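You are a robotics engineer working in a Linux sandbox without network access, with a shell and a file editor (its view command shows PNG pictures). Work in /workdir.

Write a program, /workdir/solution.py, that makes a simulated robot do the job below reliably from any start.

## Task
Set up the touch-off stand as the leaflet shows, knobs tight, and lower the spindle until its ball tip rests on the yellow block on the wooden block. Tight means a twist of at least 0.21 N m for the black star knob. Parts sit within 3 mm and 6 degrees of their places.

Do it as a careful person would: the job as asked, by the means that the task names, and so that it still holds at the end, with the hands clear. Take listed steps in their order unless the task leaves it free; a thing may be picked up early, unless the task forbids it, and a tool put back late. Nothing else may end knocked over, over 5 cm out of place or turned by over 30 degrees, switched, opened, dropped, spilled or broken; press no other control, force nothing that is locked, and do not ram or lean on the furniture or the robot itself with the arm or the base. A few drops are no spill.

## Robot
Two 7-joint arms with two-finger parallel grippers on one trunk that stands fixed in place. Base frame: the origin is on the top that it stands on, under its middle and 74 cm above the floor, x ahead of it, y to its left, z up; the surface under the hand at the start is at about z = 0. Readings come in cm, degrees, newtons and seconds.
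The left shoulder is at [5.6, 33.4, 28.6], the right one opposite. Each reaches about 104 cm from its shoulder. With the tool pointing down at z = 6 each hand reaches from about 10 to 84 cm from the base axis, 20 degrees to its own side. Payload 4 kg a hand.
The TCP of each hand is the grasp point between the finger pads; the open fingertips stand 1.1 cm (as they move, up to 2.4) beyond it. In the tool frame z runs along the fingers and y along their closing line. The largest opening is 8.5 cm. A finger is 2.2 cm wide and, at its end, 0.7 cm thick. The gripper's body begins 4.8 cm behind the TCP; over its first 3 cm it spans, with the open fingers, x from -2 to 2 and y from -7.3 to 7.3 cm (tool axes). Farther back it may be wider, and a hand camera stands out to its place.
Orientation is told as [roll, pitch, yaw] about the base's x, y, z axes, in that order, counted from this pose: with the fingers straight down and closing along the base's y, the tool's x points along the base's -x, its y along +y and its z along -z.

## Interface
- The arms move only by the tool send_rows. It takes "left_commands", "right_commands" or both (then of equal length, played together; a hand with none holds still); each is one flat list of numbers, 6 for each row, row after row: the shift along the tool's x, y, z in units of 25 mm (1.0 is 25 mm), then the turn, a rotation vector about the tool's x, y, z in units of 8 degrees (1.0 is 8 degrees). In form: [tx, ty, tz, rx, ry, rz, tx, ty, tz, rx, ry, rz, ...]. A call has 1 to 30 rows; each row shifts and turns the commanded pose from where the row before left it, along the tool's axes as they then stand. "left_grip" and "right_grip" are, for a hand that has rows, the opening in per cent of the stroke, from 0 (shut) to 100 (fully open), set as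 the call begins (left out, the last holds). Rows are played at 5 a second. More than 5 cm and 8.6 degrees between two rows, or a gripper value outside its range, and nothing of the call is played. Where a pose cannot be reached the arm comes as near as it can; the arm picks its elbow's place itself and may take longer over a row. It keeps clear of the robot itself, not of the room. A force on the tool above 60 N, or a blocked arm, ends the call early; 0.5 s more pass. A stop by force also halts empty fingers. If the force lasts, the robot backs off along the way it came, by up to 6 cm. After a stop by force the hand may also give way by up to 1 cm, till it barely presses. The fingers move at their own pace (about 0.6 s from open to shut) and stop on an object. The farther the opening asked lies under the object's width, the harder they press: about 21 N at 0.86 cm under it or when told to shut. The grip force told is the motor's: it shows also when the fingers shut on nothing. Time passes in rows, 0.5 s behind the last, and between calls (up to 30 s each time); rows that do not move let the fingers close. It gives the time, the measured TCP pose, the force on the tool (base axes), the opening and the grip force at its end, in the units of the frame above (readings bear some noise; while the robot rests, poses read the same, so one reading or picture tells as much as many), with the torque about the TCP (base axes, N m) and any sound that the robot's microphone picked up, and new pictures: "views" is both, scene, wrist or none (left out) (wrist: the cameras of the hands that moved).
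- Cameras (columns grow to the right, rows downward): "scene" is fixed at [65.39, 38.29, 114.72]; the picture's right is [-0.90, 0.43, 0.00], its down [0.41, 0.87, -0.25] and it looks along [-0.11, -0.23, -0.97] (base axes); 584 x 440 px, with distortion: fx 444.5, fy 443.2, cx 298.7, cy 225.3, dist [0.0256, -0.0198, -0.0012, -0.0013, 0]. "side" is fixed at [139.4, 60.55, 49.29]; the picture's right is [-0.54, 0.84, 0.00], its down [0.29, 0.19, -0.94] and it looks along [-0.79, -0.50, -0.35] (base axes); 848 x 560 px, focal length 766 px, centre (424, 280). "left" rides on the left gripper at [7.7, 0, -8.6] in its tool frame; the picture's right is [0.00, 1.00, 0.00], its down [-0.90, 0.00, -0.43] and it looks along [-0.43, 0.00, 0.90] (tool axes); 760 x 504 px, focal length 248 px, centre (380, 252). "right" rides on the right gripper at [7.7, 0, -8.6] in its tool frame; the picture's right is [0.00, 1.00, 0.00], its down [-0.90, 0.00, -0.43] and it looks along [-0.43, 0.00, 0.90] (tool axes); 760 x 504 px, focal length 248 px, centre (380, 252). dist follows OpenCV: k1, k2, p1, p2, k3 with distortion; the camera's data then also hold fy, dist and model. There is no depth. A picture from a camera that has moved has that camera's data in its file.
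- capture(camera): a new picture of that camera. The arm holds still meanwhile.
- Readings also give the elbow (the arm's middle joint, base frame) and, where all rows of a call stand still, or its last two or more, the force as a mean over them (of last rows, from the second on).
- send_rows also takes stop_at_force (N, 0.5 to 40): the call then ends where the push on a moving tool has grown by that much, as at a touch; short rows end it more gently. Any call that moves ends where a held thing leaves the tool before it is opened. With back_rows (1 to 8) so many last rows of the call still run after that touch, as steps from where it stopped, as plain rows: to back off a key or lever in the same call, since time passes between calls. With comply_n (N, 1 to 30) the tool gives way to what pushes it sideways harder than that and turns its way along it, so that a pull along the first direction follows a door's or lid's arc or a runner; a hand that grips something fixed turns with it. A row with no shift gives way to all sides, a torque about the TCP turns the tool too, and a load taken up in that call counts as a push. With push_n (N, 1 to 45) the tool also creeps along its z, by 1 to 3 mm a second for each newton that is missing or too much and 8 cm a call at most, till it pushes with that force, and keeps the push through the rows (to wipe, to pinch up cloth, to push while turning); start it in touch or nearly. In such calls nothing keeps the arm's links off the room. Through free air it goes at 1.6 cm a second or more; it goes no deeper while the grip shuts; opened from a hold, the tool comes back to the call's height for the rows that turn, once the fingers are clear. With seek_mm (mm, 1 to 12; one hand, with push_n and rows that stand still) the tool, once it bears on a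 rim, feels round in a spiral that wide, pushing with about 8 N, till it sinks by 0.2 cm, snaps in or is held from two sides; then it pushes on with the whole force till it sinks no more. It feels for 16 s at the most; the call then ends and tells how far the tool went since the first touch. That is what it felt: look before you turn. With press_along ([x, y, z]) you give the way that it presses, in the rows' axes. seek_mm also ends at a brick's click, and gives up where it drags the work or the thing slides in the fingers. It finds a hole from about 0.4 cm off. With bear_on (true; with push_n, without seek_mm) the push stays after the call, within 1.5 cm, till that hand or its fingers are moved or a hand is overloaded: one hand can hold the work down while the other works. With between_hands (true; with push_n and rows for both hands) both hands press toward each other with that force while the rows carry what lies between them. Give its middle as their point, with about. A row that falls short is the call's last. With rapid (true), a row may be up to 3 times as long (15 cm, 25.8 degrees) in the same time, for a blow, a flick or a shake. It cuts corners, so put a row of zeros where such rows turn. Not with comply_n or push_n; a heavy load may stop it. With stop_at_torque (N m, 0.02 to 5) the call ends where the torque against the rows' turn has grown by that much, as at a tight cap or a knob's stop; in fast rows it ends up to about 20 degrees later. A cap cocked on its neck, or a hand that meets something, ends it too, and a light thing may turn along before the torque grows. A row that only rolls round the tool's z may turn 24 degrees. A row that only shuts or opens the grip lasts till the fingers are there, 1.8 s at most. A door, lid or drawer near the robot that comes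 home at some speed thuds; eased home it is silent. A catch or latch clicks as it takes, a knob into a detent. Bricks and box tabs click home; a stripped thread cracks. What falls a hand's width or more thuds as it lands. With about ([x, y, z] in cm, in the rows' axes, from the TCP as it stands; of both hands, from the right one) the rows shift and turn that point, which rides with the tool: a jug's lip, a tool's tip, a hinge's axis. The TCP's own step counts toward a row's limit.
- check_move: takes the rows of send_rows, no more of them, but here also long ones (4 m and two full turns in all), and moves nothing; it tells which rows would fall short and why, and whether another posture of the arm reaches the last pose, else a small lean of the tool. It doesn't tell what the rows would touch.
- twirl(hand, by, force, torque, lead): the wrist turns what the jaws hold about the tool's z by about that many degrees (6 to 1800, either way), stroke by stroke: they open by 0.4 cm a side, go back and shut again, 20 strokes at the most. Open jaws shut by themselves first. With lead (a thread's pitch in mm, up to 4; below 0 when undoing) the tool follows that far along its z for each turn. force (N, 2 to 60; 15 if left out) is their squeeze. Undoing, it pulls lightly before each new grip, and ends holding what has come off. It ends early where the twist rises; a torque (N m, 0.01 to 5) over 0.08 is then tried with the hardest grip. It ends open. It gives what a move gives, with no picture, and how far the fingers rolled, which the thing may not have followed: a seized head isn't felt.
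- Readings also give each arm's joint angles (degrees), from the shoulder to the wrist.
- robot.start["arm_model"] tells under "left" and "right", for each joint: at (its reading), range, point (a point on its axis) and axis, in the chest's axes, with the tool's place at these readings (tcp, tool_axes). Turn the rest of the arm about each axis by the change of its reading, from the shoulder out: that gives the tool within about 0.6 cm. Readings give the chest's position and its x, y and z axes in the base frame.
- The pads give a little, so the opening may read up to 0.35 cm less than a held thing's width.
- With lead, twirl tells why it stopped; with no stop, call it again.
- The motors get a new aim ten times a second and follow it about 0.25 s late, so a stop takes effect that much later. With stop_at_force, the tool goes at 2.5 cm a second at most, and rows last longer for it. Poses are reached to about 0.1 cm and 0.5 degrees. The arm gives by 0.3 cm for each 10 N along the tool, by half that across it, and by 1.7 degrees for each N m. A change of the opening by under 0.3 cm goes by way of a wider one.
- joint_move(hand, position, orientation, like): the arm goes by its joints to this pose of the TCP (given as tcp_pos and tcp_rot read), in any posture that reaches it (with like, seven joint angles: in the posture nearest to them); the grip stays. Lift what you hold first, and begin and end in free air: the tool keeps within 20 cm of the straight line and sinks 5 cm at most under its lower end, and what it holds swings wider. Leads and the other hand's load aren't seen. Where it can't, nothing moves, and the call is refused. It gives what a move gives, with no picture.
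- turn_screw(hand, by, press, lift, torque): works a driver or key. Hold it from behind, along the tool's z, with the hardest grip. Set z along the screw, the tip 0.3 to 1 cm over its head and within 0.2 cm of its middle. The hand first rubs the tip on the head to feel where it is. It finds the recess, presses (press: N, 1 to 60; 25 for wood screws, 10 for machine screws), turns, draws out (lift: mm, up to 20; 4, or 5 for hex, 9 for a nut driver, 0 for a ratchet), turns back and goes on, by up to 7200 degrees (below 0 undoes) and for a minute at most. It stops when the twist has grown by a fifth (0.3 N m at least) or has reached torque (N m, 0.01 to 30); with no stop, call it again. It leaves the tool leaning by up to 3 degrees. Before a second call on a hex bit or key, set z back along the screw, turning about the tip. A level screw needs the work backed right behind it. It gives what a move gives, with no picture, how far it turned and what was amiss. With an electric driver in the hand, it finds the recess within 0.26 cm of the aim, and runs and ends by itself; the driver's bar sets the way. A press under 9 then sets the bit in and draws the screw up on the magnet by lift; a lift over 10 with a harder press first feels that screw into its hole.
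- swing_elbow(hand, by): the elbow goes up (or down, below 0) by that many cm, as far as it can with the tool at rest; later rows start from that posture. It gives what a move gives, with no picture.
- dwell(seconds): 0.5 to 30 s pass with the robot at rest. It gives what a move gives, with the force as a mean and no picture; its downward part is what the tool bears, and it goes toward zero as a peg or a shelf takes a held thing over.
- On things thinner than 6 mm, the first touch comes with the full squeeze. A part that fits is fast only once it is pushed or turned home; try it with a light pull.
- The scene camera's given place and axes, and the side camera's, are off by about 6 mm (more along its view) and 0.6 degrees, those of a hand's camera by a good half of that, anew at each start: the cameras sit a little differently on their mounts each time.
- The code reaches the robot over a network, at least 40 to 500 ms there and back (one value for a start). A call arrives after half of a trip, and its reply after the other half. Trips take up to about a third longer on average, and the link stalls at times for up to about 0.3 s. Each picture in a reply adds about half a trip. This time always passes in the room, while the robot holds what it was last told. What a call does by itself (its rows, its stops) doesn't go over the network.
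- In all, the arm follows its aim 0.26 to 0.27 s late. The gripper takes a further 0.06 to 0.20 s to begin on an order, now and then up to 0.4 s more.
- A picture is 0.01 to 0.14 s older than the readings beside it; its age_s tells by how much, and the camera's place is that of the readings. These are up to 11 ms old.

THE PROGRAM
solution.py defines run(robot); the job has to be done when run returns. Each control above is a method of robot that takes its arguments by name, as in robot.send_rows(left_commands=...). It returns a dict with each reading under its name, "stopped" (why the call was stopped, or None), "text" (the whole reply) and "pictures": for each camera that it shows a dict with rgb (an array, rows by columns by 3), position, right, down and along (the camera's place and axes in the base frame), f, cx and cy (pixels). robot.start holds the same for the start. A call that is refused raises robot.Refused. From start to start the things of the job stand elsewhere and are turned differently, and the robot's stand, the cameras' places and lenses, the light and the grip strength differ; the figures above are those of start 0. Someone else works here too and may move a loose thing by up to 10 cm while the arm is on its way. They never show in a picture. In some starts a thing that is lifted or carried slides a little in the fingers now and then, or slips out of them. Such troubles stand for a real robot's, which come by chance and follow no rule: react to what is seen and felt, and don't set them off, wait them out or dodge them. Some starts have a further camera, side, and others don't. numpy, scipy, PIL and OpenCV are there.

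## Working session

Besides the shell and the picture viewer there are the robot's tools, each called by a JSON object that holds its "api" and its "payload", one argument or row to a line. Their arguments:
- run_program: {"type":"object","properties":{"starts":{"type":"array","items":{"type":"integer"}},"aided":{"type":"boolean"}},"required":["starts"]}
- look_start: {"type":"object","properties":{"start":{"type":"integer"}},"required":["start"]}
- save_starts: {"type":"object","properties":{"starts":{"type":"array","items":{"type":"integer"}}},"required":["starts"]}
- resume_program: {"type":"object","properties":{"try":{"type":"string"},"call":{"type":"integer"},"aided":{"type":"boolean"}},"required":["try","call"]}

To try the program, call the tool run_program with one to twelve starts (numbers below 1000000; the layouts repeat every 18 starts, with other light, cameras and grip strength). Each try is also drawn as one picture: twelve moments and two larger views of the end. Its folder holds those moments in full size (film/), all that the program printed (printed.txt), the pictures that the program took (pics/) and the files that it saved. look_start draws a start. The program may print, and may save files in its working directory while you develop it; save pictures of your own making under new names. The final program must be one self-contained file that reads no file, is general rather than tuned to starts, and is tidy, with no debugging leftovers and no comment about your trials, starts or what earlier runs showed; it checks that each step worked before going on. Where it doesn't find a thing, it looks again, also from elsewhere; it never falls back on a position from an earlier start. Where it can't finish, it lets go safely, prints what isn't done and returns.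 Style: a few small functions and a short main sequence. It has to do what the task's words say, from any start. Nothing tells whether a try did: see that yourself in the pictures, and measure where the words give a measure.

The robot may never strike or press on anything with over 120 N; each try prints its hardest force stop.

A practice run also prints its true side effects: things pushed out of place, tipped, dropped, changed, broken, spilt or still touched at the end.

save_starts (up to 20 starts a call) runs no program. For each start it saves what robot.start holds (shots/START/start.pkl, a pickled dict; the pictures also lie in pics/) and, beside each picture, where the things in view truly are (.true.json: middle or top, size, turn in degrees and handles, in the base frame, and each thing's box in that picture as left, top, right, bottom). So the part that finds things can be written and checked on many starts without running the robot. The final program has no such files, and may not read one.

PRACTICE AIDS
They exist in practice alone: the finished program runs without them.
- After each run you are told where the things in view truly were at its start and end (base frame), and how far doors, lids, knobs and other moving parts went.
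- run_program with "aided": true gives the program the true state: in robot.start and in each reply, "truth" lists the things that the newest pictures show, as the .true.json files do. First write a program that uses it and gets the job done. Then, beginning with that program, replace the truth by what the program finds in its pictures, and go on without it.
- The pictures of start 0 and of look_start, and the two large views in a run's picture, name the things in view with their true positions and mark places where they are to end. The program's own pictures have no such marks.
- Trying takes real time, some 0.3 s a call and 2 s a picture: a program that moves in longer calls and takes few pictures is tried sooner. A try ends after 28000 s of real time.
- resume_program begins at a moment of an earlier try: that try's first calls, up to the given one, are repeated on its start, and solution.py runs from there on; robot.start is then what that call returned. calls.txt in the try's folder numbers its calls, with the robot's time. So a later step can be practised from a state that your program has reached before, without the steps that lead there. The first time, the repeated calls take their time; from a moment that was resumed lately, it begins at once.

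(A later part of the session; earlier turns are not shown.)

```bash
cd /workdir; cat src/a_geom.py src/b_models.py
```

```text
"""Set up the touch-off stand as its leaflet shows.

Every thing has a model that is matched to the pictures by colour and then by its edges. Grips and arm postures are
chosen against these models. Lengths are in cm and angles in degrees; a pose is a 4 x 4 matrix in the base frame.
"""
import itertools
import warnings
from contextlib import contextmanager, suppress
from dataclasses import dataclass, field, replace
from operator import itemgetter

import cv2
import numpy as np
from numpy.linalg import inv, norm
from scipy.sparse.csgraph import dijkstra
from scipy.spatial.transform import Rotation

BOTH = (-1, 1)
RANDOM = np.random.default_rng(0)


class Trouble(Exception):
    """A step did not go as planned."""


class Slip(Trouble):
    """A part left the fingers."""


class Refusal(Trouble):
    """The robot would not make a move."""


# ---------------------------------------------------------------- poses and shapes


def shift(x=0.0, y=0.0, z=0.0):
    """Translations; the arguments may be arrays."""
    offset = np.stack(np.broadcast_arrays(x, y, z), -1)
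    pose = np.tile(np.eye(4), offset.shape[:-1] + (1, 1))
    pose[..., :3, 3] = offset
    return pose


def turn(axis, angle):
    """Rotations about 'x', 'y' or 'z'; the angle may be an array."""
    angle = np.radians(angle)
    i, j = {"x": (1, 2), "y": (2, 0), "z": (0, 1)}[axis]
    pose = np.tile(np.eye(4), np.shape(angle) + (1, 1))
    pose[..., i, i] = pose[..., j, j] = np.cos(angle)
    pose[..., j, i], pose[..., i, j] = np.sin(angle), -np.sin(angle)
    return pose


def motion(step):
    """The poses of steps, each a shift and a rotation vector."""
    pose = shift(*step[..., :3].T)
    pose[..., :3, :3] = Rotation.from_rotvec(step[..., 3:], degrees=True).as_matrix()
    return pose


def step_of(pose):
    return np.concatenate([pose[..., :3, 3], Rotation.from_matrix(pose[..., :3, :3]).as_rotvec(degrees=True)], -1)


def halfway(first, second):
    return first @ motion(step_of(inv(first) @ second) / 2)


def apply(pose, points):
    return points @ np.swapaxes(pose[..., :3, :3], -1, -2) + pose[..., None, :3, 3]


def unit(v):
    return v / np.maximum(norm(v, axis=-1, keepdims=True), 1e-9)


def tilt(z):
    """How far a unit vector with this upward part leans from straight up."""
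    return np.degrees(np.arccos(np.clip(z, -1, 1)))


def grid(*ranges):
    return np.stack(np.meshgrid(*ranges, indexing="ij"), -1).reshape(-1, len(ranges)).astype(float)


def slab(colour, z0, z1, a, b=None, r=None, x=0.0, y=0.0):
    """An upright prism with half sizes a, b and corner radius r; with a alone, a cylinder."""
    return colour, (x, y, z0, z1, a, a if b is None else b, a if r is None else r)


def outline(a, b, r, spacing):
    """Evenly spaced points and outward normals round a rounded rectangle."""
    angle = np.radians(np.r_[np.arange(0.01, 360, 4.999), 360.01])
    normal = np.c_[np.cos(angle), np.sin(angle)]
    point = np.sign(normal) * [a - r, b - r] + r * normal
    run = np.r_[0, np.cumsum(norm(np.diff(point, axis=0), axis=1))]
    at = np.linspace(0, run[-1], max(8, int(run[-1] / spacing)), endpoint=False)
    point = np.c_[np.interp(at, run, point[:, 0]), np.interp(at, run, point[:, 1])]
    return point, unit(point - np.clip(point, [r - a, r - b], [a - r, b - r]))


class Shape:
    """A solid made of prisms, painted in their order. A 'hole' is cut out; an 'any' prism has no set look."""

    def __init__(self, *slabs):
        self.colours = np.array([colour for colour, _ in slabs])
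        self.prisms = np.array([sizes for _, sizes in slabs], np.float32)
        self.hollow, self.painted = self.colours == "hole", ~np.isin(self.colours, ("hole", "any"))
        x, y, z0, z1, a, b, _ = self.prisms[~self.hollow].T
        self.low, self.high = np.min([x - a, y - b, z0], 1), np.max([x + a, y + b, z1], 1)
        self.middle, self.radius = (self.low + self.high) / 2, norm(self.high - self.low) / 2
        self.spacing = 0.1 + self.radius / 60
        ends = [np.vstack([self.rim(prism, z) for z in prism[2:4]]) for prism in self.prisms]
        self.hulls = [rims[:, :3] for rims, hollow in zip(ends, self.hollow) if not hollow]
        self.points = np.vstack(self.hulls)
        self.rims = np.vstack([rims[self.visible(rims, colour)] for rims, colour in zip(ends, self.colours)])

    def visible(self, rims, colour):
        """Which rim points make an edge: those on the surface that have no prism of their colour beside them."""
        beside = self.distances(rims[:, :3] + 0.03 * np.cross(rims[:, 3:], [0, 0, 1]))[:, self.colours == colour]
        return (abs(self.distance(rims[:, :3])) < 0.006) & (beside.min(1) > 0.002) & (colour != "any")

    def distances(self, points):
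        """Signed distance of points from each prism."""
        x, y, z0, z1, a, b, r = self.prisms.T
        px, py, pz = np.moveaxis(points.astype(np.float32), -1, 0)[..., None]
        dx, dy, dz = abs(px - x) - (a - r), abs(py - y) - (b - r), np.maximum(z0 - pz, pz - z1)
        side = np.sqrt(np.maximum(dx, 0) ** 2 + np.maximum(dy, 0) ** 2) + np.minimum(np.maximum(dx, dy), 0) - r
        return np.sqrt(np.maximum(side, 0) ** 2 + np.maximum(dz, 0) ** 2) + np.minimum(np.maximum(side, dz), 0)

    def distance(self, points):
        each = self.distances(points)
        return np.maximum(each[..., ~self.hollow].min(-1), -each[..., self.hollow].min(-1, initial=1e3))

    def boxes(self, points, margin):
        """Whether points lie within a margin of the shape's box."""
        return (abs(points - self.middle) < self.high - self.middle + margin).all(-1)

    def rim(self, prism, z):
        """Points and tangents round a prism's end, or round a hole's mouth."""
        x, y, _, _, a, b, r = prism
        z = np.clip(z, self.low[2], self.high[2])
        point, normal = outline(a, b, r, self.spacing)
        return np.c_[point + [x, y], np.full(len(point), z), -normal[:, 1], normal[:, 0], np.zeros(len(point))]

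    def edges(self, eye):
        """Points and tangents of the rims and side contours that can be seen from the eye."""
        rows = [self.rims]
        for (x, y, z0, z1, a, b, r), side in itertools.product(self.prisms[self.painted], BOTH):
            corner = np.zeros(2)
            for _ in range(2):
                ray = eye[:2] - [x, y] - corner
                angle = np.arctan2(ray[1], ray[0]) + side * np.arccos(min(1, r / norm(ray)))
                normal = np.array([np.cos(angle), np.sin(angle)])
                corner = np.sign(normal) * [a - r, b - r]
            heights = np.arange(z0 + self.spacing / 2, z1, self.spacing)
            rows.append(np.reshape([(*(corner + r * normal + [x, y]), z, 0, 0, 1) for z in heights], (-1, 6)))
        rows = np.vstack(rows)
        sight = rows[:, None, :3] + unit(eye - rows[:, None, :3]) * np.geomspace(0.1, self.radius, 16)[:, None]
        return rows[self.distance(sight).min(1) > -0.012]

    def cast(self, eyes, count):
        """Rays from each eye at and around the shape: a point on each, and its colour ('around' for a near miss)."""
        pad = 0.5 + self.radius / 12
        spread = np.arange(count)[:, None] * [0.8192, 0.6710, 0.5497] % 1
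        aims = self.low - pad + spread * (self.high - self.low + 2 * pad)
        rays = unit(aims - eyes[:, None])
        points = aims - rays * (((aims - self.middle) * rays).sum(-1, keepdims=True) + self.radius)
        nearest = np.inf
        for _ in range(20):
            gap = np.clip(self.distance(points), 0, self.radius)
            points, nearest = points + rays * gap[..., None], np.minimum(nearest, gap)
        touched = (self.distances(points) < 0.06) & ~self.hollow
        colours = self.colours[len(self.colours) - 1 - touched[..., ::-1].argmax(-1)]
        hit = nearest < 0.05
        return np.where(hit[..., None], points, aims), np.where(hit, colours, np.where(nearest > 0.07, "around", "any"))

    def balls(self):
        """Balls (x, y, z, radius, margin) that fill the shape's box."""
        cells = np.ceil((self.high - self.low) / 1.8)
        size = (self.high - self.low) / cells
        centres = self.low + size * (grid(*map(np.arange, cells)) + 0.5)
        return np.c_[centres, np.tile([norm(size) / 2.5, 0], (len(centres), 1))]

    def moved(self, pose, axes, steps):
        """The pose after steps along and about the axes of another pose, laid through the shape's middle."""
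        pivot = axes.copy()
        pivot[:3, 3] = apply(pose, self.middle[None])[0]
        return pivot @ motion(steps) @ inv(pivot) @ pose


# ---------------------------------------------------------------- the things of the job

PLATE_TOP, PIN_X, POST_X, POST_TOP = 1.4, 4.7, 8.8, 11.75
STAND = Shape(
    slab("plate", 0, PLATE_TOP, 13.5, 6, 0.2),
    slab("yellow", PLATE_TOP - 0.02, PLATE_TOP + 0.003, 6.05, 0.7, 0.02, y=-4.95),
    *[slab("white", PLATE_TOP - 0.02, PLATE_TOP, 0.43, x=12.3 * i, y=4.8 * j) for i in BOTH for j in BOTH],
    *[slab("any", PLATE_TOP, PLATE_TOP + 1.3, 0.42, x=PIN_X * i) for i in BOTH],
    *[slab("cream", PLATE_TOP, POST_TOP, 1.2, x=POST_X * i) for i in BOTH],
    *[slab("steel", POST_TOP, POST_TOP + 1.2, 0.59, x=POST_X * i) for i in BOTH],
    *[slab("steel", POST_TOP, POST_TOP + 2.55, 0.35, x=POST_X * i) for i in BOTH])
HOLDER = Shape(slab("white", 0, 0.6, 4.15, 3, 0.3), slab("white", 0.6, 8, 2.65), slab("hole", 1, 10, 1.95))
LEAFLET = Shape(slab("any", -7, -0.1, 21, 14.85, 0.02), slab("white", -0.1, 0, 21, 14.85, 0.02))
WOOD = Shape(slab("wood", 0, 3.6, 6, 2.7, 0.2), slab("steel", 3.6, 4.1, 5.98, 2.68, 0.2),
             slab("wood", 3.5, 3.6, 3.08, 2.08, 0.05), slab("hole", 3.6, 6, 3.08, 2.08, 0.05),
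             *[slab("hole", -2, 6, 0.48, x=PIN_X * i) for i in BOTH])
YELLOW = Shape(slab("yellow", 0, 1.73, 3, 2, 0.6), slab("any", 1.7, 2.39, 2.6, 1.6, 0.45),
               slab("yellow", 2.38, 2.39, 2.6, 1.6, 0.45), slab("yellow", 2.39, 2.394, 2.15, 1.2, 0.5),
               slab("yellow", 2.394, 2.398, 1.92, 0.97, 0.3))
BRIDGE = Shape(slab("blue", 0, 1.6, 10.28, 2.68, 0.2), slab("hole", -2, 4, 2.2),
               *[slab("hole", -2, 4, 0.66, x=POST_X * i) for i in BOTH])
BUSHING = Shape(slab("yellow", 0, 2.2, 2.13), slab("yellow", 2.2, 3.1, 2.52), slab("hole", -2, 5, 1.88),
                slab("hole", 2.95, 5, 2.04))
KNOB = Shape(slab("brass", 0, 1.3, 0.9), slab("black", 1.3, 2.3, 1.36), slab("hole", -1, 0.4, 0.42),
             *[slab("black", 1.3, 2.3, 0.44, x=x, y=y) for x, y in 1.16 * turn("z", range(0, 360, 60))[:, :2, 0]])
SPINDLE = Shape(slab("red", 0.05, 0.58, 0.3), slab("any", 0.5, 2.2, 0.1), slab("black", 2.2, 3.25, 0.81),
                slab("any", 3.25, 4.2, 1.25), slab("steel", 4.2, 11.17, 1.8), slab("red", 9.8, 10.58, 1.82),
                slab("black", 11.17, 12.72, 1.81))


POLE = [(Shape(slab("any", 0, 5, 5.6), slab("any", 5, 12, 4), slab("any", 7.3, 10.2, 8.7, 2.7, 1, x=-1.5)), shift()),
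        (Shape(slab("any", 0, 80, 2.6)), shift(z=10) @ turn("y", -10.5))]
UPRIGHT, ON_END, ON_SIDE, INVERTED = turn("y", 0), turn("y", 90), turn("x", 90), turn("y", 180)


def resting(shape, *turns):
    """Poses of the shape, turned in these ways, that lie on the plane z = 0 with its middle over the origin."""
    return np.array([shift(*-apply(way, shape.middle[None])[0, :2], -apply(way, shape.points)[:, 2].min()) @ way
                     for way in turns])


@dataclass(eq=False)
class Thing:
    name: str
    shape: Shape
    colours: str  # the colours to look for
    rests: np.ndarray  # the ways it can lie; each needs no fewer turnings than the one before
    holds: list = ()  # where to grip it: a frame with y along the closing line, the width there, and a cost
    symmetry: int = 2  # so many turns about its z look alike
    seat: np.ndarray = None  # its place on the stand
    entry: float = 0  # how far over its seat it may first touch
    fall: float = 0  # how far over its seat it is let go
    play: float = 0.25  # and by how much more it may be
    lean: float = 40  # how far from straight down the hand may lean there
    pose: np.ndarray = None  # None while it is not known where it is
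    seated: bool = False
    jams: int = 0  # how often it has not come home in the present grip
    searches: int = 0  # how often the whole table was searched for it in vain
    last: np.ndarray = None  # where it was when it was lost
    missed: list = field(default_factory=list)  # places where it seemed to be and was not

    def middle(self, pose=None):
        return apply(self.pose if pose is None else pose, self.shape.middle[None])[..., 0, :]

    def covers(self, point):
        """Whether a point lies in the thing or hard by it."""
        return self.pose is not None and self.shape.boxes(apply(inv(self.pose), point[None]), 1.1)[0]

    def lose(self):
        self.last, self.pose = self.middle(), None

    def dismiss(self):
        """Lose the thing, and be wary of seeing it at this place again."""
        self.missed.append(self.middle())
        self.lose()

    def doubt(self, pose):
        """How much less a sighting counts if it is an unusual one, or one that has misled before."""
        at, tumbled = self.middle(pose), pose[2, :3] @ self.rests[0, 2, :3] < 0.7
        misled = 0.15 * sum(norm(at - spot) < 3 for spot in self.missed)
        if self.last is None:
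            return misled + 0.1 * tumbled
        return misled + 0.03 * tumbled + 0.07 * (at[2] > POST_TOP) + np.clip(norm((at - self.last)[:2]) / 300 - 0.06, 0, 0.12)

    def alike(self):
        return turn("z", np.arange(self.symmetry) * 360 / self.symmetry)

    def nearest(self, pose, wanted):
        """Of the poses that look like this one, the nearest to the wanted one."""
        return min(pose @ self.alike(), key=lambda each: norm((each - wanted)[:3, :3]))


def parts_in_order():
    """The loose parts in the leaflet's order."""
    def knob(name, x):
        return Thing(name, KNOB, "black brass", resting(KNOB, UPRIGHT, *turn("y", [65, 90]) @ turn("z", 30), INVERTED),
                     [(shift(z=1.85), 3.1, 0), (shift(z=0.4), 1.8, 4), (shift(z=1.8) @ turn("x", 35), 3.3, 20)], 24,
                     shift(x, 0, 13.4), entry=1, fall=0.75, play=0.5, lean=1)

    return [
        Thing("wooden block", WOOD, "wood", resting(WOOD, UPRIGHT, ON_END, ON_SIDE, INVERTED),
              [(shift(z=2.9), 5.4, 0), (shift(1.8, 0, 2.9), 5.4, 0.3), (shift(z=2.05) @ ON_SIDE, 4.1, 4)], 2,
              shift(z=PLATE_TOP), entry=1.3),
        Thing("yellow block", YELLOW, "yellow", resting(YELLOW, UPRIGHT, ON_SIDE, ON_END, INVERTED),
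              [(shift(z=1.35), 4, 0), (shift(z=1.35) @ turn("z", 90), 6, 0)], 2, shift(z=5), entry=0.5),
        Thing("bridge", BRIDGE, "blue", resting(BRIDGE, UPRIGHT),
              [(shift(z=0.95), 5.36, 0), (shift(2, 0, 0.95), 5.36, 0.6)], 2, shift(z=11.8), entry=2.6),
        knob("first knob", -POST_X), knob("second knob", POST_X),
        Thing("bushing", BUSHING, "yellow", resting(BUSHING, UPRIGHT, turn("y", 80), INVERTED),
              [(shift(z=2.65), 5.05, 0), (shift(z=0.8), 4.26, 4)], 24, shift(z=11.2), entry=2.2, fall=0.7, play=0.7),
        Thing("spindle", SPINDLE, "red", resting(SPINDLE, ON_END, INVERTED),
              [(shift(z=9.2), 3.6, 0), (shift(z=10.6), 3.6, 1), (shift(z=6.4), 3.6, 4)], 24,
              shift(z=7.4), entry=7, lean=100)]
```

```bash
cd /workdir; cat src/c_view.py src/d_arm.py
```

```text
# ---------------------------------------------------------------- seeing

# The ranges of hue, saturation and log brightness (against the table's) in which each colour lies.
COLOURS = {"table": [(-175, -125, 0.115, 0.32, -1.1, 3)], "blue": [(110, 165, 0.25, 3, -3, 3)],
           "yellow": [(-100, -63, 0.36, 3, -3, 3)], "wood": [(-54, -25, 0.3, 0.9, -3, 3)],
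           "red": [(-18, 8, 0.45, 3, -3, 3)], "plate": [(-22, 10, 0.11, 0.33, -3, 3)],
           "cream": [(-88, -58, 0.16, 0.29, -0.5, 3)], "steel": [(-180, 180, 0, 0.09, -3, 3)],
           "white": [(-180, 180, 0, 0.13, 0, 3)], "brass": [(-100, -63, 0.36, 3, -3, 3), (-180, 180, 0, 0.4, 0.45, 3)],
           "black": [(-180, 180, 0, 0.1, -4, -0.1), (-180, 180, 0, 0.3, -4, -1.5)]}
GREY = np.array([0.17, 0.1, 0], np.float32)  # a neutral tone against the table's green


def camera_pose(picture):
    return np.vstack([np.transpose([picture[key] for key in ("right", "down", "along", "position")]), [0, 0, 0, 1]])


class View:
    """A picture with its camera's pose. Pixels that show the robot's balls (rows of x, y, z, radius) are left out."""

    def __init__(self, picture, pose, balls):
        self.pose = pose
        self.focal = np.array([picture["f"], picture.get("fy", picture["f"])])
        self.centre = np.array([picture["cx"], picture["cy"]]) - 0.5
        rgb = np.ascontiguousarray(picture["rgb"][..., :3], np.uint8)
        if "dist" in picture:
            lens = np.vstack([np.c_[np.diag(self.focal), self.centre], [0, 0, 1]])
            rgb = cv2.undistort(rgb, lens, np.array(picture["dist"], float))
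        self.rgb = cv2.GaussianBlur(rgb.astype(np.float32), (0, 0), 0.6)
        self.clear = cv2.copyMakeBorder(np.ones_like(rgb[4:-4, 4:-4, 0]), 4, 4, 4, 4, cv2.BORDER_CONSTANT)
        ring = outline(1, 1, 1, 0.5)[0]
        for *centre, radius in balls:
            ray = unit(centre - self.pose[:3, 3])
            across = unit(np.cross(ray, self.pose[:3, 0] + 0.01))
            self.cover(self.clear, centre + (radius * 1.1 + 0.1) * ring @ [across, np.cross(ray, across)])
        self.likeness = self.sort_colours()

    def sort_colours(self):
        """For each colour, how much each pixel is like it. The greenest large part of the table is the standard."""
        red, green, blue = np.moveaxis(np.log(self.rgb + 4), 2, 0)
        tone = np.dstack([red - green, blue - green, green])
        at = self.pixels(grid(range(6, 90, 2), range(-42, 42, 2), [0]))
        sample = tone[at][self.clear[at] > 0]
        if len(sample) < 60:
            sample = np.array([[-0.14, -0.15, 4.75]], np.float32)
        greenness = sample[:, :2].sum(1)
        tone -= np.median(sample[abs(greenness - np.quantile(greenness, 0.25, method="lower")) < 0.07], 0) + GREY
        u, v, light = np.moveaxis(tone, 2, 0)
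        hue, strength = np.degrees(np.arctan2(v, u)), np.hypot(u, v)
        return {colour: np.max([1 - abs(hue - hue.clip(h0, h1)) * strength / 3.5 - abs(light - light.clip(l0, l1)) / 0.35
                                - abs(strength - strength.clip(s0, s1)) / (0.05 + s0 / 4)
                                for h0, h1, s0, s1, l0, l1 in ranges], 0, initial=0) for colour, ranges in COLOURS.items()}

    def cover(self, mask, points):
        """Blank the outline of these points in a mask."""
        points = points[apply(inv(self.pose), points)[:, 2] > 1]
        if len(points) > 2:
            cv2.fillConvexPoly(mask, cv2.convexHull(self.project(points).round().astype(np.int32)), 0)

    def project(self, points, mount=np.eye(4)):
        seen = apply(inv(self.pose @ mount), points)
        at = seen[..., :2] / np.maximum(seen[..., 2:], 0.5) * self.focal + self.centre
        return np.where(seen[..., 2:] > 0.5, at, -99)

    def pixels(self, points):
        """Row and column of each point; those outside the picture fall on its blanked border."""
        at = np.clip(self.project(points) + 0.5, 0, np.array(self.clear.shape[::-1]) - 1).astype(int)
        return at[..., 1], at[..., 0]

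    def match(self, shape, pose, mount, reach):
        """Edge points of the shape, the nearest strong edge within reach (cm) across each, and that direction."""
        edges = shape.edges((inv(pose) @ self.pose @ mount)[:3, 3])
        at = self.project(apply(pose, edges[:, :3]), mount)
        across = unit(self.project(apply(pose, edges[:, :3] + 0.02 * edges[:, 3:]), mount) - at)[:, ::-1] * [1, -1]
        reach = max(1.6, reach * self.focal[0] / norm(pose[:3, 3] - self.pose[:3, 3]))
        steps = np.arange(-reach - 1, reach + 1.01, 1 / 3)
        line = (at[:, None] + across[:, None] * steps[:, None]).astype(np.float32)
        shown = cv2.remap(self.clear, line, None, cv2.INTER_NEAREST).all(1)
        colours = cv2.remap(self.rgb, line, None, cv2.INTER_CUBIC)
        slope = norm(colours[:, 4:] - colours[:, :-4], axis=2)
        before, here, after = slope[:, :-2], slope[:, 1:-1], slope[:, 2:]
        merit = here * (here > before) * (here >= after) * (here > 5) * np.exp(-(steps[3:-3] / reach) ** 2)
        offset = steps[3:-3] + (before - after) / np.minimum(6 * (before - 2 * here + after), -1e-6)
        offset = offset[np.arange(len(at)), merit.argmax(1)]
        good = shown & (merit.max(1) > 0)
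        return edges[good, :3], (at + across * offset[:, None])[good], across[good], reach, shown.sum()


class Pattern:
    """Scores poses of a shape, from -1 to 1, by the colours that a view shows on and around it."""

    def __init__(self, shape, view, mask):
        self.shape, self.view, self.mask = shape, view, mask
        self.least = 0.35 if shape is LEAFLET else 0.75  # the share that has to show for a full score
        colours, like = sorted(set(shape.colours[shape.painted])), view.likeness
        self.labels = np.array(colours + ["around"])
        ground = np.max([like[colour] for colour in ("table", "plate", "blue") if colour not in colours], 0)
        around = ground - np.max([like[colour] for colour in colours], 0)
        self.evidence = np.array([like[colour] - ground for colour in colours] + [around]) * mask

    def scores(self, poses, count=240):
        """Scores for rows of poses; each row is taken to show the side that its first pose shows."""
        points, colours = self.shape.cast((inv(poses[:, 0]) @ self.view.pose)[:, :3, 3], count)
        member = colours[..., None] == self.labels
        weight = (member / np.sqrt(member.sum(1, keepdims=True) + 8)).sum(2)
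        weight = np.stack([weight * ~member[..., -1], weight * member[..., -1]], -1)
        weight /= weight.sum(1, keepdims=True) + 1e-9
        at = self.view.pixels(apply(poses, points[:, None]))
        seen, shown = self.evidence[(member.argmax(2)[:, None], *at)] @ weight, self.mask[at] @ weight
        return seen / np.maximum(shown, self.least) @ [0.6, 0.4]

    def settle(self, pose, slack, axes=np.eye(4)):
        """The score and the best pose within about slack along and about the axes."""
        for scale in (1, 0.5, 0.25, 0.12):
            steps = np.vstack([np.zeros(6), RANDOM.normal(size=(300, 6)) * slack * scale])
            scores = self.scores(self.shape.moved(pose, axes, steps)[None], 600)[0]
            pose = self.shape.moved(pose, axes, steps[np.argsort(-scores)[:5]].mean(0))
        return scores.max(), pose

    def spots(self, colours, low, high, count):
        """The places that show most of the colours with bare ground around, on the level from corner low to high."""
        def blurred(labels, scale):
            values = self.evidence[np.isin(self.labels, labels)].max(0, initial=0)[self.view.pixels(spots)]
            width = scale * float(np.sort(self.shape.high - self.shape.low)[1])
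            return cv2.GaussianBlur(values.reshape(len(xs), len(ys)), (0, 0), width, borderType=cv2.BORDER_CONSTANT)

        xs, ys = (np.arange(low[k], high[k], 0.5) for k in (0, 1))
        spots = grid(xs, ys, [low[2]])
        shown = (blurred(colours.split(), 0.67) * (blurred("around", 1.7) + 0.05)).ravel()
        for _ in range(count):
            if shown.max() > 0.015:
                yield spots[shown.argmax(), :2]
                shown[norm(spots - spots[shown.argmax()], axis=1) < self.shape.radius + 1] = 0

    def search(self, rests, spots, level):
        """Scores and poses of the ways to lie on a level that suit each of the spots best."""
        rests = np.vstack([rests, turn("z", 180) @ rests[abs(rests[:, 2, 2]) < 0.99]])
        ways = (turn("z", range(0, 180, 15))[:, None] @ rests).reshape(-1, 4, 4)
        reach = self.shape.radius / 2
        offsets = np.vstack([[0, 0], grid(*[np.linspace(-reach, reach, 8)] * 2)])
        for spot in spots:
            poses = shift(*(spot + offsets).T, level) @ ways[:, None]
            scores = self.scores(poses).reshape(-1, len(rests), len(offsets))
            for k in np.flatnonzero(scores.max((0, 2)) > max(0.2, scores.max() - 0.15)):
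                yaw, at = np.unravel_index(scores[:, k].argmax(), scores[:, k].shape)
                yield self.settle(poses[yaw * len(rests) + k, at], np.array([reach / 4] * 2 + [0, 0, 0, 7]))


def fit(shape, pose, views, slack, axes=np.eye(4), mount_slack=(0,) * 6, reach=0.3):
    """Fit a pose, and perhaps the camera's mount, to the edges in the views.

    slack says how far the shape may shift along and turn about the axes. Returns the pose, the change of the mount
    and the share of the edges that were met."""
    slack, x = np.r_[slack, mount_slack], np.zeros(12)
    free = np.flatnonzero(slack)

    def placed(x):
        return shape.moved(pose, axes, x[:6] * slack[:6]), motion(x[6:] * slack[6:])

    def misses(x):
        body, mount = placed(x)
        return np.concatenate([((view.project(apply(body, points), mount) - at) * across).sum(1)
                               for view, (points, at, across, _, _) in zip(views, matches)])

    for reach in np.geomspace(reach, 0.08, 7):
        matches = [view.match(shape, *placed(x), reach) for view in views]
        width = np.concatenate([np.full(len(match[0]), match[3] / 3) for match in matches])
        for _ in range(3):
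            miss = misses(x)
            rate = np.transpose([(misses(x + 1e-4 * np.eye(12)[k]) - miss) / 1e-4 for k in free])
            weight = 0.05 / (width ** 2 + miss ** 2)
            x[free] -= np.linalg.solve(rate.T * weight @ rate + np.eye(len(free)), rate.T @ (weight * miss) + x[free])
    return *placed(x), (abs(misses(x)) < 0.8).sum() / (sum(match[4] for match in matches) + 10)


# ---------------------------------------------------------------- the arms

UPPER_ARM, FOREARM, HAND = 42.08, 31.44, 30.95
LIMITS = np.array([168, 120, 168, 142, 168, 113, 168])
SWIVELS = np.array([0, -20, 20, -45, 45])
DOWN = turn("y", 180)  # the tool with its fingers straight down
STROKE = 8.5
LINK_BALLS = np.array([(0, 0, -back, 6, 1.5) for back in np.linspace(0, 28, 5)])
ARM_SHAPES = [Shape(slab("any", -28.6, 0, 5.5)), Shape(slab("any", -UPPER_ARM - 6, 6, 7)),
              Shape(slab("any", -FOREARM, 6, 7)), Shape(slab("any", -HAND, -16, 6.5), slab("any", -16, 2.5, 9))]


def fingertip(width):
    """How far the fingertips stand beyond the TCP at this opening."""
    return np.sqrt(5.75 ** 2 - (3.7 - (STROKE - width) / 2) ** 2) - 3.3


def hand_balls(width, opening):
    """Balls (x, y, z, radius, margin) that fill the hand, with its fingers anywhere from the opening to the width."""
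    y, z = opening / 2, fingertip(width)
    half = [(x, y + 0.35, z - back, 0.35, 0.1) for x in (-0.8, 0, 0.8) for back in (0.3, 1.1)]
    half += [(x, y + 0.65, z - back, 0.65, 0.1) for x in (-0.5, 0.5) for back in (2, 3.1)]
    half += [(x, *at, 1.2, 0.3) for x in (-0.7, 0.7) for at in np.linspace((y + 1.7, z - 4.9), (5.5, -9.2), 4)]
    half += [(x, *at, 0.55, 0.05) for x in (-1.3, 0, 1.3)
             for at in np.linspace((width / 2 + 0.77, z - 4.45), (1.32, -7.75), 7)[:4]]
    half += [(0, 2, -6.8, 2, 0.3), (0, 2, -9, 2.1, 0.3), (5.5, 2.3, -14.5, 2.4, 0.6)]
    middle = [(0, 0, -6.8, 2, 0.3), (-3.7, 0, -9, 1.9, 0.4), (-3.7, 0, -11, 1.9, 0.4), (8.2, 0, -9.6, 1.8, 0.5),
              (5.5, 0, -11.5, 1.6, 0.5), (0, 0, -12.5, 4.1, 0.5), (0, 0, -16, 4.1, 0.5), (0, 0, -20, 4.8, 1),
              (0, 0, -25, 5.5, 1), (0, 0, -HAND, 6, 1)]
    return np.vstack([half, np.multiply(half, [1, -1, 1, 1, 1]), middle])


def carried(poses, balls):
    """The balls as they lie at each of the poses."""
    centres = apply(poses, balls[:, :3])
    return np.concatenate([centres, np.broadcast_to(balls[:, 3:], centres.shape[:-1] + (2,))], -1)


def swing(pose):
    """The angles about z, y and z of a rotation; of the two answers, both, the second with a negative middle angle."""
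    sign = np.reshape(BOTH[::-1], (2,) + (1,) * (pose.ndim - 2))
    return np.degrees(np.stack([np.arctan2(sign * pose[..., 1, 2], sign * pose[..., 0, 2]),
                                sign * np.arccos(np.clip(pose[..., 2, 2], -1, 1)),
                                np.arctan2(sign * pose[..., 2, 1], -sign * pose[..., 2, 0])], -1))


@dataclass
class Grip:
    pose: np.ndarray  # of the tool, in the part's frame
    width: float
    opening: float  # of the fingers as they come and go

    def balls(self, ease=0.0):
        """The hand's balls, with their margins eased by so much."""
        return hand_balls(self.width, self.opening) - [0, 0, 0, 0, ease]


class Arm:
    """One arm: its model, its latest readings and the calls that move it."""

    def __init__(self, robot, side):
        self.robot, self.side, self.reply = robot, side, robot.start
        self.shoulder = np.array([6, 33 if side == "left" else -33, 28.57])
        self.signs = np.array([-1, 1, 1, 1, 1, 1, 1] if side == "left" else [1, 1, -1, 1, -1, 1, -1])
        self.mount = inv(self.pose) @ camera_pose(robot.start["pictures"][side])  # how the hand's camera sits
        self.calibrated = False
        self.shunned = []  # postures that it found no way to
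        self.part = self.grip = None  # what it holds, and how

    def read(self, name):
        return np.array(self.reply[f"{self.side}_{name}"], float)

    @property
    def pose(self):
        roll, pitch, yaw = self.read("tcp_rot")
        return shift(*self.read("tcp_pos")) @ turn("z", yaw) @ turn("y", pitch) @ turn("x", roll) @ DOWN

    @property
    def joints(self):
        return self.read("joint angles") * self.signs

    @property
    def opening(self):
        return float(np.clip(self.read("grip_width"), 0, STROKE))

    def chain(self, joints):
        """The poses of elbow, wrist and tool for postures."""
        a, b, c, d, e, f, g = np.moveaxis(joints, -1, 0)
        elbow = shift(*self.shoulder) @ turn("z", a) @ turn("y", b) @ turn("z", c) @ shift(z=UPPER_ARM)
        wrist = elbow @ turn("y", d) @ shift(z=FOREARM)
        return elbow, wrist, wrist @ turn("z", e) @ turn("y", f) @ turn("z", g + 180) @ shift(z=HAND)

    def links(self, joints):
        """The balls of upper arm and forearm for postures."""
        return np.concatenate([carried(end, LINK_BALLS) for end in self.chain(joints)[:2]], -2)

    def solids(self, joints):
        return list(zip(ARM_SHAPES, (shift(*self.shoulder), *self.chain(joints))))

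    def parked(self):
        """A posture high up and close to the arm's base."""
        return np.array([-12 * np.sign(self.shoulder[1]), -10, 0, 55, 0, 108, np.clip(self.joints[6], -150, 150)])

    def postures(self, poses):
        """For each tool pose and each swivel of the elbow the joint angles, or NaN where out of reach."""
        wrist = (poses[..., :3, 3] - HAND * poses[..., :3, 2] - self.shoulder)[..., None, :]
        span = norm(wrist, axis=-1)
        bend = tilt((span ** 2 - UPPER_ARM ** 2 - FOREARM ** 2) / (2 * UPPER_ARM * FOREARM))
        lift = tilt((span ** 2 + UPPER_ARM ** 2 - FOREARM ** 2) / (2 * UPPER_ARM * span))
        upper = (turn("z", np.degrees(np.arctan2(wrist[..., 1], wrist[..., 0]))) @ turn("y", tilt(wrist[..., 2] / span))
                 @ turn("z", SWIVELS) @ turn("y", -lift))
        first = swing(upper)
        last = swing(np.swapaxes(upper @ turn("y", bend), -1, -2) @ (poses @ turn("z", 180))[..., None, :, :])
        first, last = np.where(abs(first[0, ..., 2:]) < 90, *first), np.where(abs(last[0, ..., :1]) < 90, *last)
        joints = np.concatenate([first, np.broadcast_to(bend[..., None], first.shape[:-1] + (1,)), last], -1)
        return np.where((abs(joints) < LIMITS).all(-1, keepdims=True) & (bend[..., None] > 14), joints, np.nan)

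    def balls(self):
        """The balls of the whole arm as it stands."""
        column = [(*self.shoulder[:2], z, 6, 0) for z in np.arange(3, 42, 5)]
        hand = carried(self.pose, hand_balls(self.opening, self.opening))
        return np.vstack([column, self.links(self.joints), hand])

    def hold(self, part, grip, pose):
        """Note that a part is held, at this pose as far as the pads leave it free to lie so."""
        slide = step_of(inv(pose @ grip.pose) @ self.pose) * [1, 0, 1, 0, 1, 0]
        self.part, self.grip = part, replace(grip, pose=grip.pose @ motion(slide))
        part.pose = self.pose @ inv(self.grip.pose)

    def call(self, control, **arguments):
        """Use a control. Returns whether it was stopped."""
        try:
            self.reply = getattr(self.robot, control)(**arguments)
        except self.robot.Refused as refusal:
            raise Refusal(f"the {self.side} arm could not move: {refusal}") from refusal
        if self.part and ("left the tool" in (self.reply["stopped"] or "") or self.opening < 1):
            part, self.part = self.part, None
            part.lose()
            raise Slip(f"the {part.name} left the fingers")
        if self.part:
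            self.part.pose = self.pose @ inv(self.grip.pose)
        return bool(self.reply["stopped"])

    def rows(self, rows, **options):
        flat = np.ravel(np.divide(rows, [2.5, 2.5, 2.5, 8, 8, 8])).tolist()
        return self.call("send_rows", **{f"{self.side}_commands": flat}, **options)

    def fingers(self, opening):
        self.rows(np.zeros((1, 6)), **{f"{self.side}_grip": min(100.0, float(opening) / STROKE * 100)})

    def slide(self, goal, pace=2.0, **options):
        """Go straight to a pose, by so many cm a row. Returns whether the hand was stopped on its way."""
        step = step_of(inv(self.pose) @ goal)
        count = int(np.clip(max(norm(step[:3]) / pace, norm(step[3:]) / 4) + 1, 2, 30))
        poses = motion(np.linspace(0, 1, count + 1)[:, None] * step)
        if self.rows(step_of(inv(poses[:-1]) @ poses[1:]), **options):
            return True
        if norm(self.pose[:3, 3] - goal[:3, 3]) > 1:
            raise Trouble(f"the {self.side} arm fell short")
        return False

    def swing_to(self, joints):
        tool = self.chain(joints)[2]
        with warnings.catch_warnings(action="ignore"):
            angles = Rotation.from_matrix((tool @ DOWN)[:3, :3]).as_euler("xyz", degrees=True)
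        if self.call("joint_move", hand=self.side, position=tool[:3, 3].tolist(), orientation=angles.tolist(),
                     like=(joints * self.signs).tolist()):
            raise Trouble(f"the {self.side} arm met something on its way")
```

```bash
cd /workdir; cat src/e_room.py
```

```text
# ---------------------------------------------------------------- the room: what is where

FLAT = np.array([0.3, 0.3, 0, 0, 0, 3])  # slack of a thing that lies on a level
ASKEW = np.array([0.5, 0.5, 0.5, 8, 8, 8])  # and of one that may lean on something
FAINT, LIKELY, SURE = 0.38, 0.5, 0.66  # merits of a sighting
MERIT = itemgetter(0)


class Room:
    """The robot and all that is known about the things around it."""

    def __init__(self, robot):
        self.robot, self.arms = robot, [Arm(robot, "left"), Arm(robot, "right")]
        self.cameras = [camera for camera in ("left", "right", "scene", "side") if camera in robot.start["pictures"]]
        self.stand = Thing("stand", STAND, "plate", resting(STAND, UPRIGHT))
        self.leaflet = Thing("leaflet", LEAFLET, "white", (shift(z=13.47) @ turn("x", 60))[None])
        self.parts = parts_in_order()
        self.table = np.array([[-12, -75, 0.0], [112, 75, 0]])  # two corners
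        self.wall = []

    def solids(self, *without):
        things = [thing for thing in (self.stand, self.leaflet, *self.parts) if thing.pose is not None]
        holder = [(HOLDER, self.stand.pose @ shift(21.55, -3.55))] if self.stand in things else []
        return [(thing.shape, thing.pose) for thing in things if thing not in without] + holder + POLE

    def loose(self, *without):
        return [part for part in self.parts if part.pose is not None and not part.seated and part not in without]

    def other(self, arm):
        return self.arms[arm is self.arms[0]]

    def obstacles(self, arm, *without):
        """What an arm has to keep clear of while the other one is parked."""
        other = self.other(arm)
        return self.solids(arm.part, *without) + arm.solids(arm.joints)[:1] + other.solids(other.parked())

    def clearance(self, balls, solids, limit=3.0):
        """The gap of each ball, less its margin, to the table, the wall and the solids."""
        centres, size = balls[..., :3].astype(np.float32), balls[..., 3] + balls[..., 4]
        gap = np.minimum(centres[..., 2] - size, limit)
        for shape, pose in solids + self.wall:
            local = apply(inv(pose).astype(np.float32), centres)
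            near = shape.boxes(local, (size + gap)[..., None].clip(0))
            gap[near] = np.minimum(gap[near], shape.distance(local[near]) - size[near])
        return gap

    def space(self, points, *without):
        """How far points are from the things, the wall and the arms' bases."""
        solids = self.solids(*without) + self.wall + [arm.solids(arm.joints)[0] for arm in self.arms]
        return np.min([shape.distance(apply(inv(pose), points)) for shape, pose in solids], 0)

    def hidden(self, eyes, point):
        """How far the line of sight from each eye to a point runs through things that do not lie at the point."""
        line = np.linspace(eyes, np.broadcast_to(point, eyes.shape), 24)[:-1]
        return sum((shape.distance(apply(inv(pose), line)) < 0.6).sum(0) for shape, pose in self.solids()
                   if not shape.boxes(apply(inv(pose), point[None]), 0)[0] or shape is STAND)

    def view(self, camera, picture=None, depth=np.inf):
        """A new picture or the given one, with the robot left out as far as it is nearer than the depth."""
        picture = picture or self.robot.capture(camera=camera)["pictures"][camera]
        pose = next((arm.pose @ arm.mount for arm in self.arms if arm.side == camera), camera_pose(picture))
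        balls = np.vstack([arm.balls() for arm in self.arms])[:, :4]
        return View(picture, pose, balls[norm(balls[:, :3] - pose[:3, 3], axis=1) < depth])

    def mask(self, view, thing, level):
        """The pixels over the table that show neither the robot nor another known thing that rises above the level."""
        beyond = np.ones_like(view.clear)
        view.cover(beyond, grid(*np.linspace(*self.table, 30).T[:2], [0]))
        mask = view.clear * (1 - beyond)
        for shape, pose in self.solids(thing):
            for hull in shape.hulls:
                points = apply(pose, hull)
                if points[:, 2].max() > level + 0.002:
                    view.cover(mask, points)
        return mask

    def levels(self, thing):
        """Opposite corners of each level that the thing could lie on."""
        levels = [self.table]
        wood, yellow, bridge = self.parts[:3]
        for base, bare in ((self.stand, True), (wood, wood.seated and not yellow.seated), (bridge, bridge.seated)):
            if bare and thing.holds:
                top = apply(base.pose, base.shape.hulls[1 if base is wood else 0])
                levels.append(np.array([[*top[:, :2].min(0), top[:, 2].max()], top.max(0)]))
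        return levels


def over(point, low, high):
    """Whether a point lies over the level with these corners."""
    return ((point > low - 0.3) & (point < high + 0.3))[:2].all()


def refine(pattern, pose, slack, axes=np.eye(4)):
    """Fit a pose to the edges in the pattern's view. Returns its merit, by edges and colours, and the pose."""
    pose, _, share = fit(pattern.shape, pose, [pattern.view], slack, axes)
    return (share + pattern.scores(pose[None, None], 900)[0, 0]) / 2, pose


def sightings(room, thing, view):
    """Merit and pose of the likeliest sightings of a thing in a view."""
    for low, high in room.levels(thing):
        pattern = Pattern(thing.shape, view, room.mask(view, thing, low[2]))
        raised = [0, 0, thing.middle(thing.rests[0])[2] * (thing is not room.stand)]
        spots = pattern.spots(thing.colours, low + raised, high, 1 if low[2] else 3)
        found = [(score - thing.doubt(pose), pose) for score, pose in pattern.search(thing.rests, spots, low[2])]
        for score, pose in sorted(found, key=MERIT)[-2:]:
            if score > 0.3 and over(thing.middle(pose), low, high):
                merit, pose = refine(pattern, pose, FLAT)
                yield merit - thing.doubt(pose), pose


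def find(room, things, views, least=LIKELY):
    """Search the views for those things whose places are not known. Of two at one spot, the better sighting wins."""
    def claim(least):
        for merit, thing, pose in sorted(found, key=MERIT, reverse=True):
            if merit > least and thing.pose is None and not any(other.covers(thing.middle(pose)) for other in things):
                thing.pose = pose

    found = []
    for view, thing in itertools.product(views, sorted(things, key=lambda thing: thing.shape is KNOB)):
        if thing.pose is None:
            found += [(merit, thing, pose) for merit, pose in sightings(room, thing, view)]
            claim(SURE + 0.04)
    claim(least)


def recognise(room, part, view, thorough):
    """Merit and pose of a part about where it should be in a close view, and how much of that place shows."""
    points = apply(part.pose, part.shape.points)
    level = max([0] + [low[2] for low, high in room.levels(part)
                       if low[2] < points[:, 2].min() + 0.6 and over(part.middle(), low, high)])
    pattern = Pattern(part.shape, view, room.mask(view, part, level))
    shown = pattern.mask[view.pixels(points)].mean()
    found = [refine(pattern, part.pose, FLAT) if shown > 0.3 else (0, part.pose)]
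    if shown > 0.3 and (thorough or found[0][0] < SURE):
        spots = [part.middle()[:2], *pattern.spots(part.colours, part.middle() - [4, 4, 0], part.middle() + 4, 1)]
        starts = sorted(pattern.search(part.rests, spots, level), key=MERIT)[-4:]
        found += [refine(pattern, pose, FLAT) for _, pose in starts]
    merit, pose = max(found, key=lambda each: each[0] - part.doubt(each[1]))
    if thorough and part.shape is KNOB:
        merit, pose = max([(merit, pose)] + [refine(pattern, pose @ spin, FLAT) for spin in part.alike()[1:4]], key=MERIT)
    if thorough and shown > 0.3 and merit < SURE + 0.1:
        better, askew = refine(pattern, pattern.settle(pose, ASKEW)[1], ASKEW)
        if better > merit + 0.08 and apply(askew, part.shape.points)[:, 2].min() > level - 0.25:
            merit, pose = better, askew
    return merit, pose, shown


def study(room, part, view):
    """Bring up to date what is known of a part and its neighbours; the part should be about where it was."""
    place, merit = part.middle(), 0
    for each in [other for other in room.loose(part) if norm(other.middle() - place) < 22] + [part]:
        merit, pose, shown = recognise(room, each, view, each is part)
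        if merit > LIKELY:
            each.pose = pose
        elif shown > 0.85 or each is part:
            each.lose()
    find(room, room.parts, [view])
    if part.pose is None:
        part.missed.append(place)
    if merit <= LIKELY:
        raise Trouble(f"the {part.name} is not where it seemed to be")


def find_leaflet(room, views):
    """The leaflet stands somewhere behind the stand; all views vote on where."""
    places = np.vstack([[0, 28], grid(range(-22, 23, 2), range(16, 43, 2))])
    poses = room.stand.pose @ shift(*places.T) @ turn("z", range(-40, 41, 5))[:, None] @ room.leaflet.rests
    patterns = [Pattern(LEAFLET, view, room.mask(view, room.leaflet, 0)) for view in views]
    guess = poses.reshape(-1, 4, 4)[sum(pattern.scores(poses, 500) for pattern in patterns).argmax()]
    found = [refine(pattern, pattern.settle(guess, FLAT * 2)[1], FLAT) for pattern in patterns]
    room.leaflet.pose = max([(FAINT, None), *found], key=MERIT)[1]


def measure_leaflet(room, views):
    """Fit the leaflet to its edges in all of the views at once, from several guesses."""
    guesses = LEAFLET.moved(room.leaflet.pose, np.eye(4), RANDOM.normal(size=(14, 6)) * [1.5, 1.5, 0, 0, 0, 3])
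    found = [fit(LEAFLET, guess, views, FLAT * 5, reach=2.5)[::-2] for guess in guesses]
    room.leaflet.pose = max([(LIKELY, room.leaflet.pose), *found], key=MERIT)[1]


def measure_table(room, views):
    """Find the table's edges by its colour. The wall stands along the edge behind the stand."""
    def corners(views):
        spots = grid(range(-14, 125), range(-80, 80), [0])
        green = np.any([(view.likeness["table"] * view.clear)[view.pixels(spots)] > 0.7 for view in views], 0)
        green = cv2.morphologyEx(green.reshape(139, 160).astype(np.uint8), cv2.MORPH_OPEN, np.ones((5, 5)))
        return np.quantile(np.vstack([spots[green.ravel() > 0], [0, 0, 0]]), [0.003, 0.997], axis=0)

    room.table, behind = corners(views), np.round(room.stand.pose[:3, 1])
    edge = max((corners(views[:2]) @ behind).max(), (room.table @ behind).max() - 3)
    facing = turn("z", np.degrees(np.arctan2(behind[1], behind[0])))
    room.wall = [(Shape(slab("any", 0, 200, 10, 200, 1)), facing @ shift(edge + 10.5))]
```

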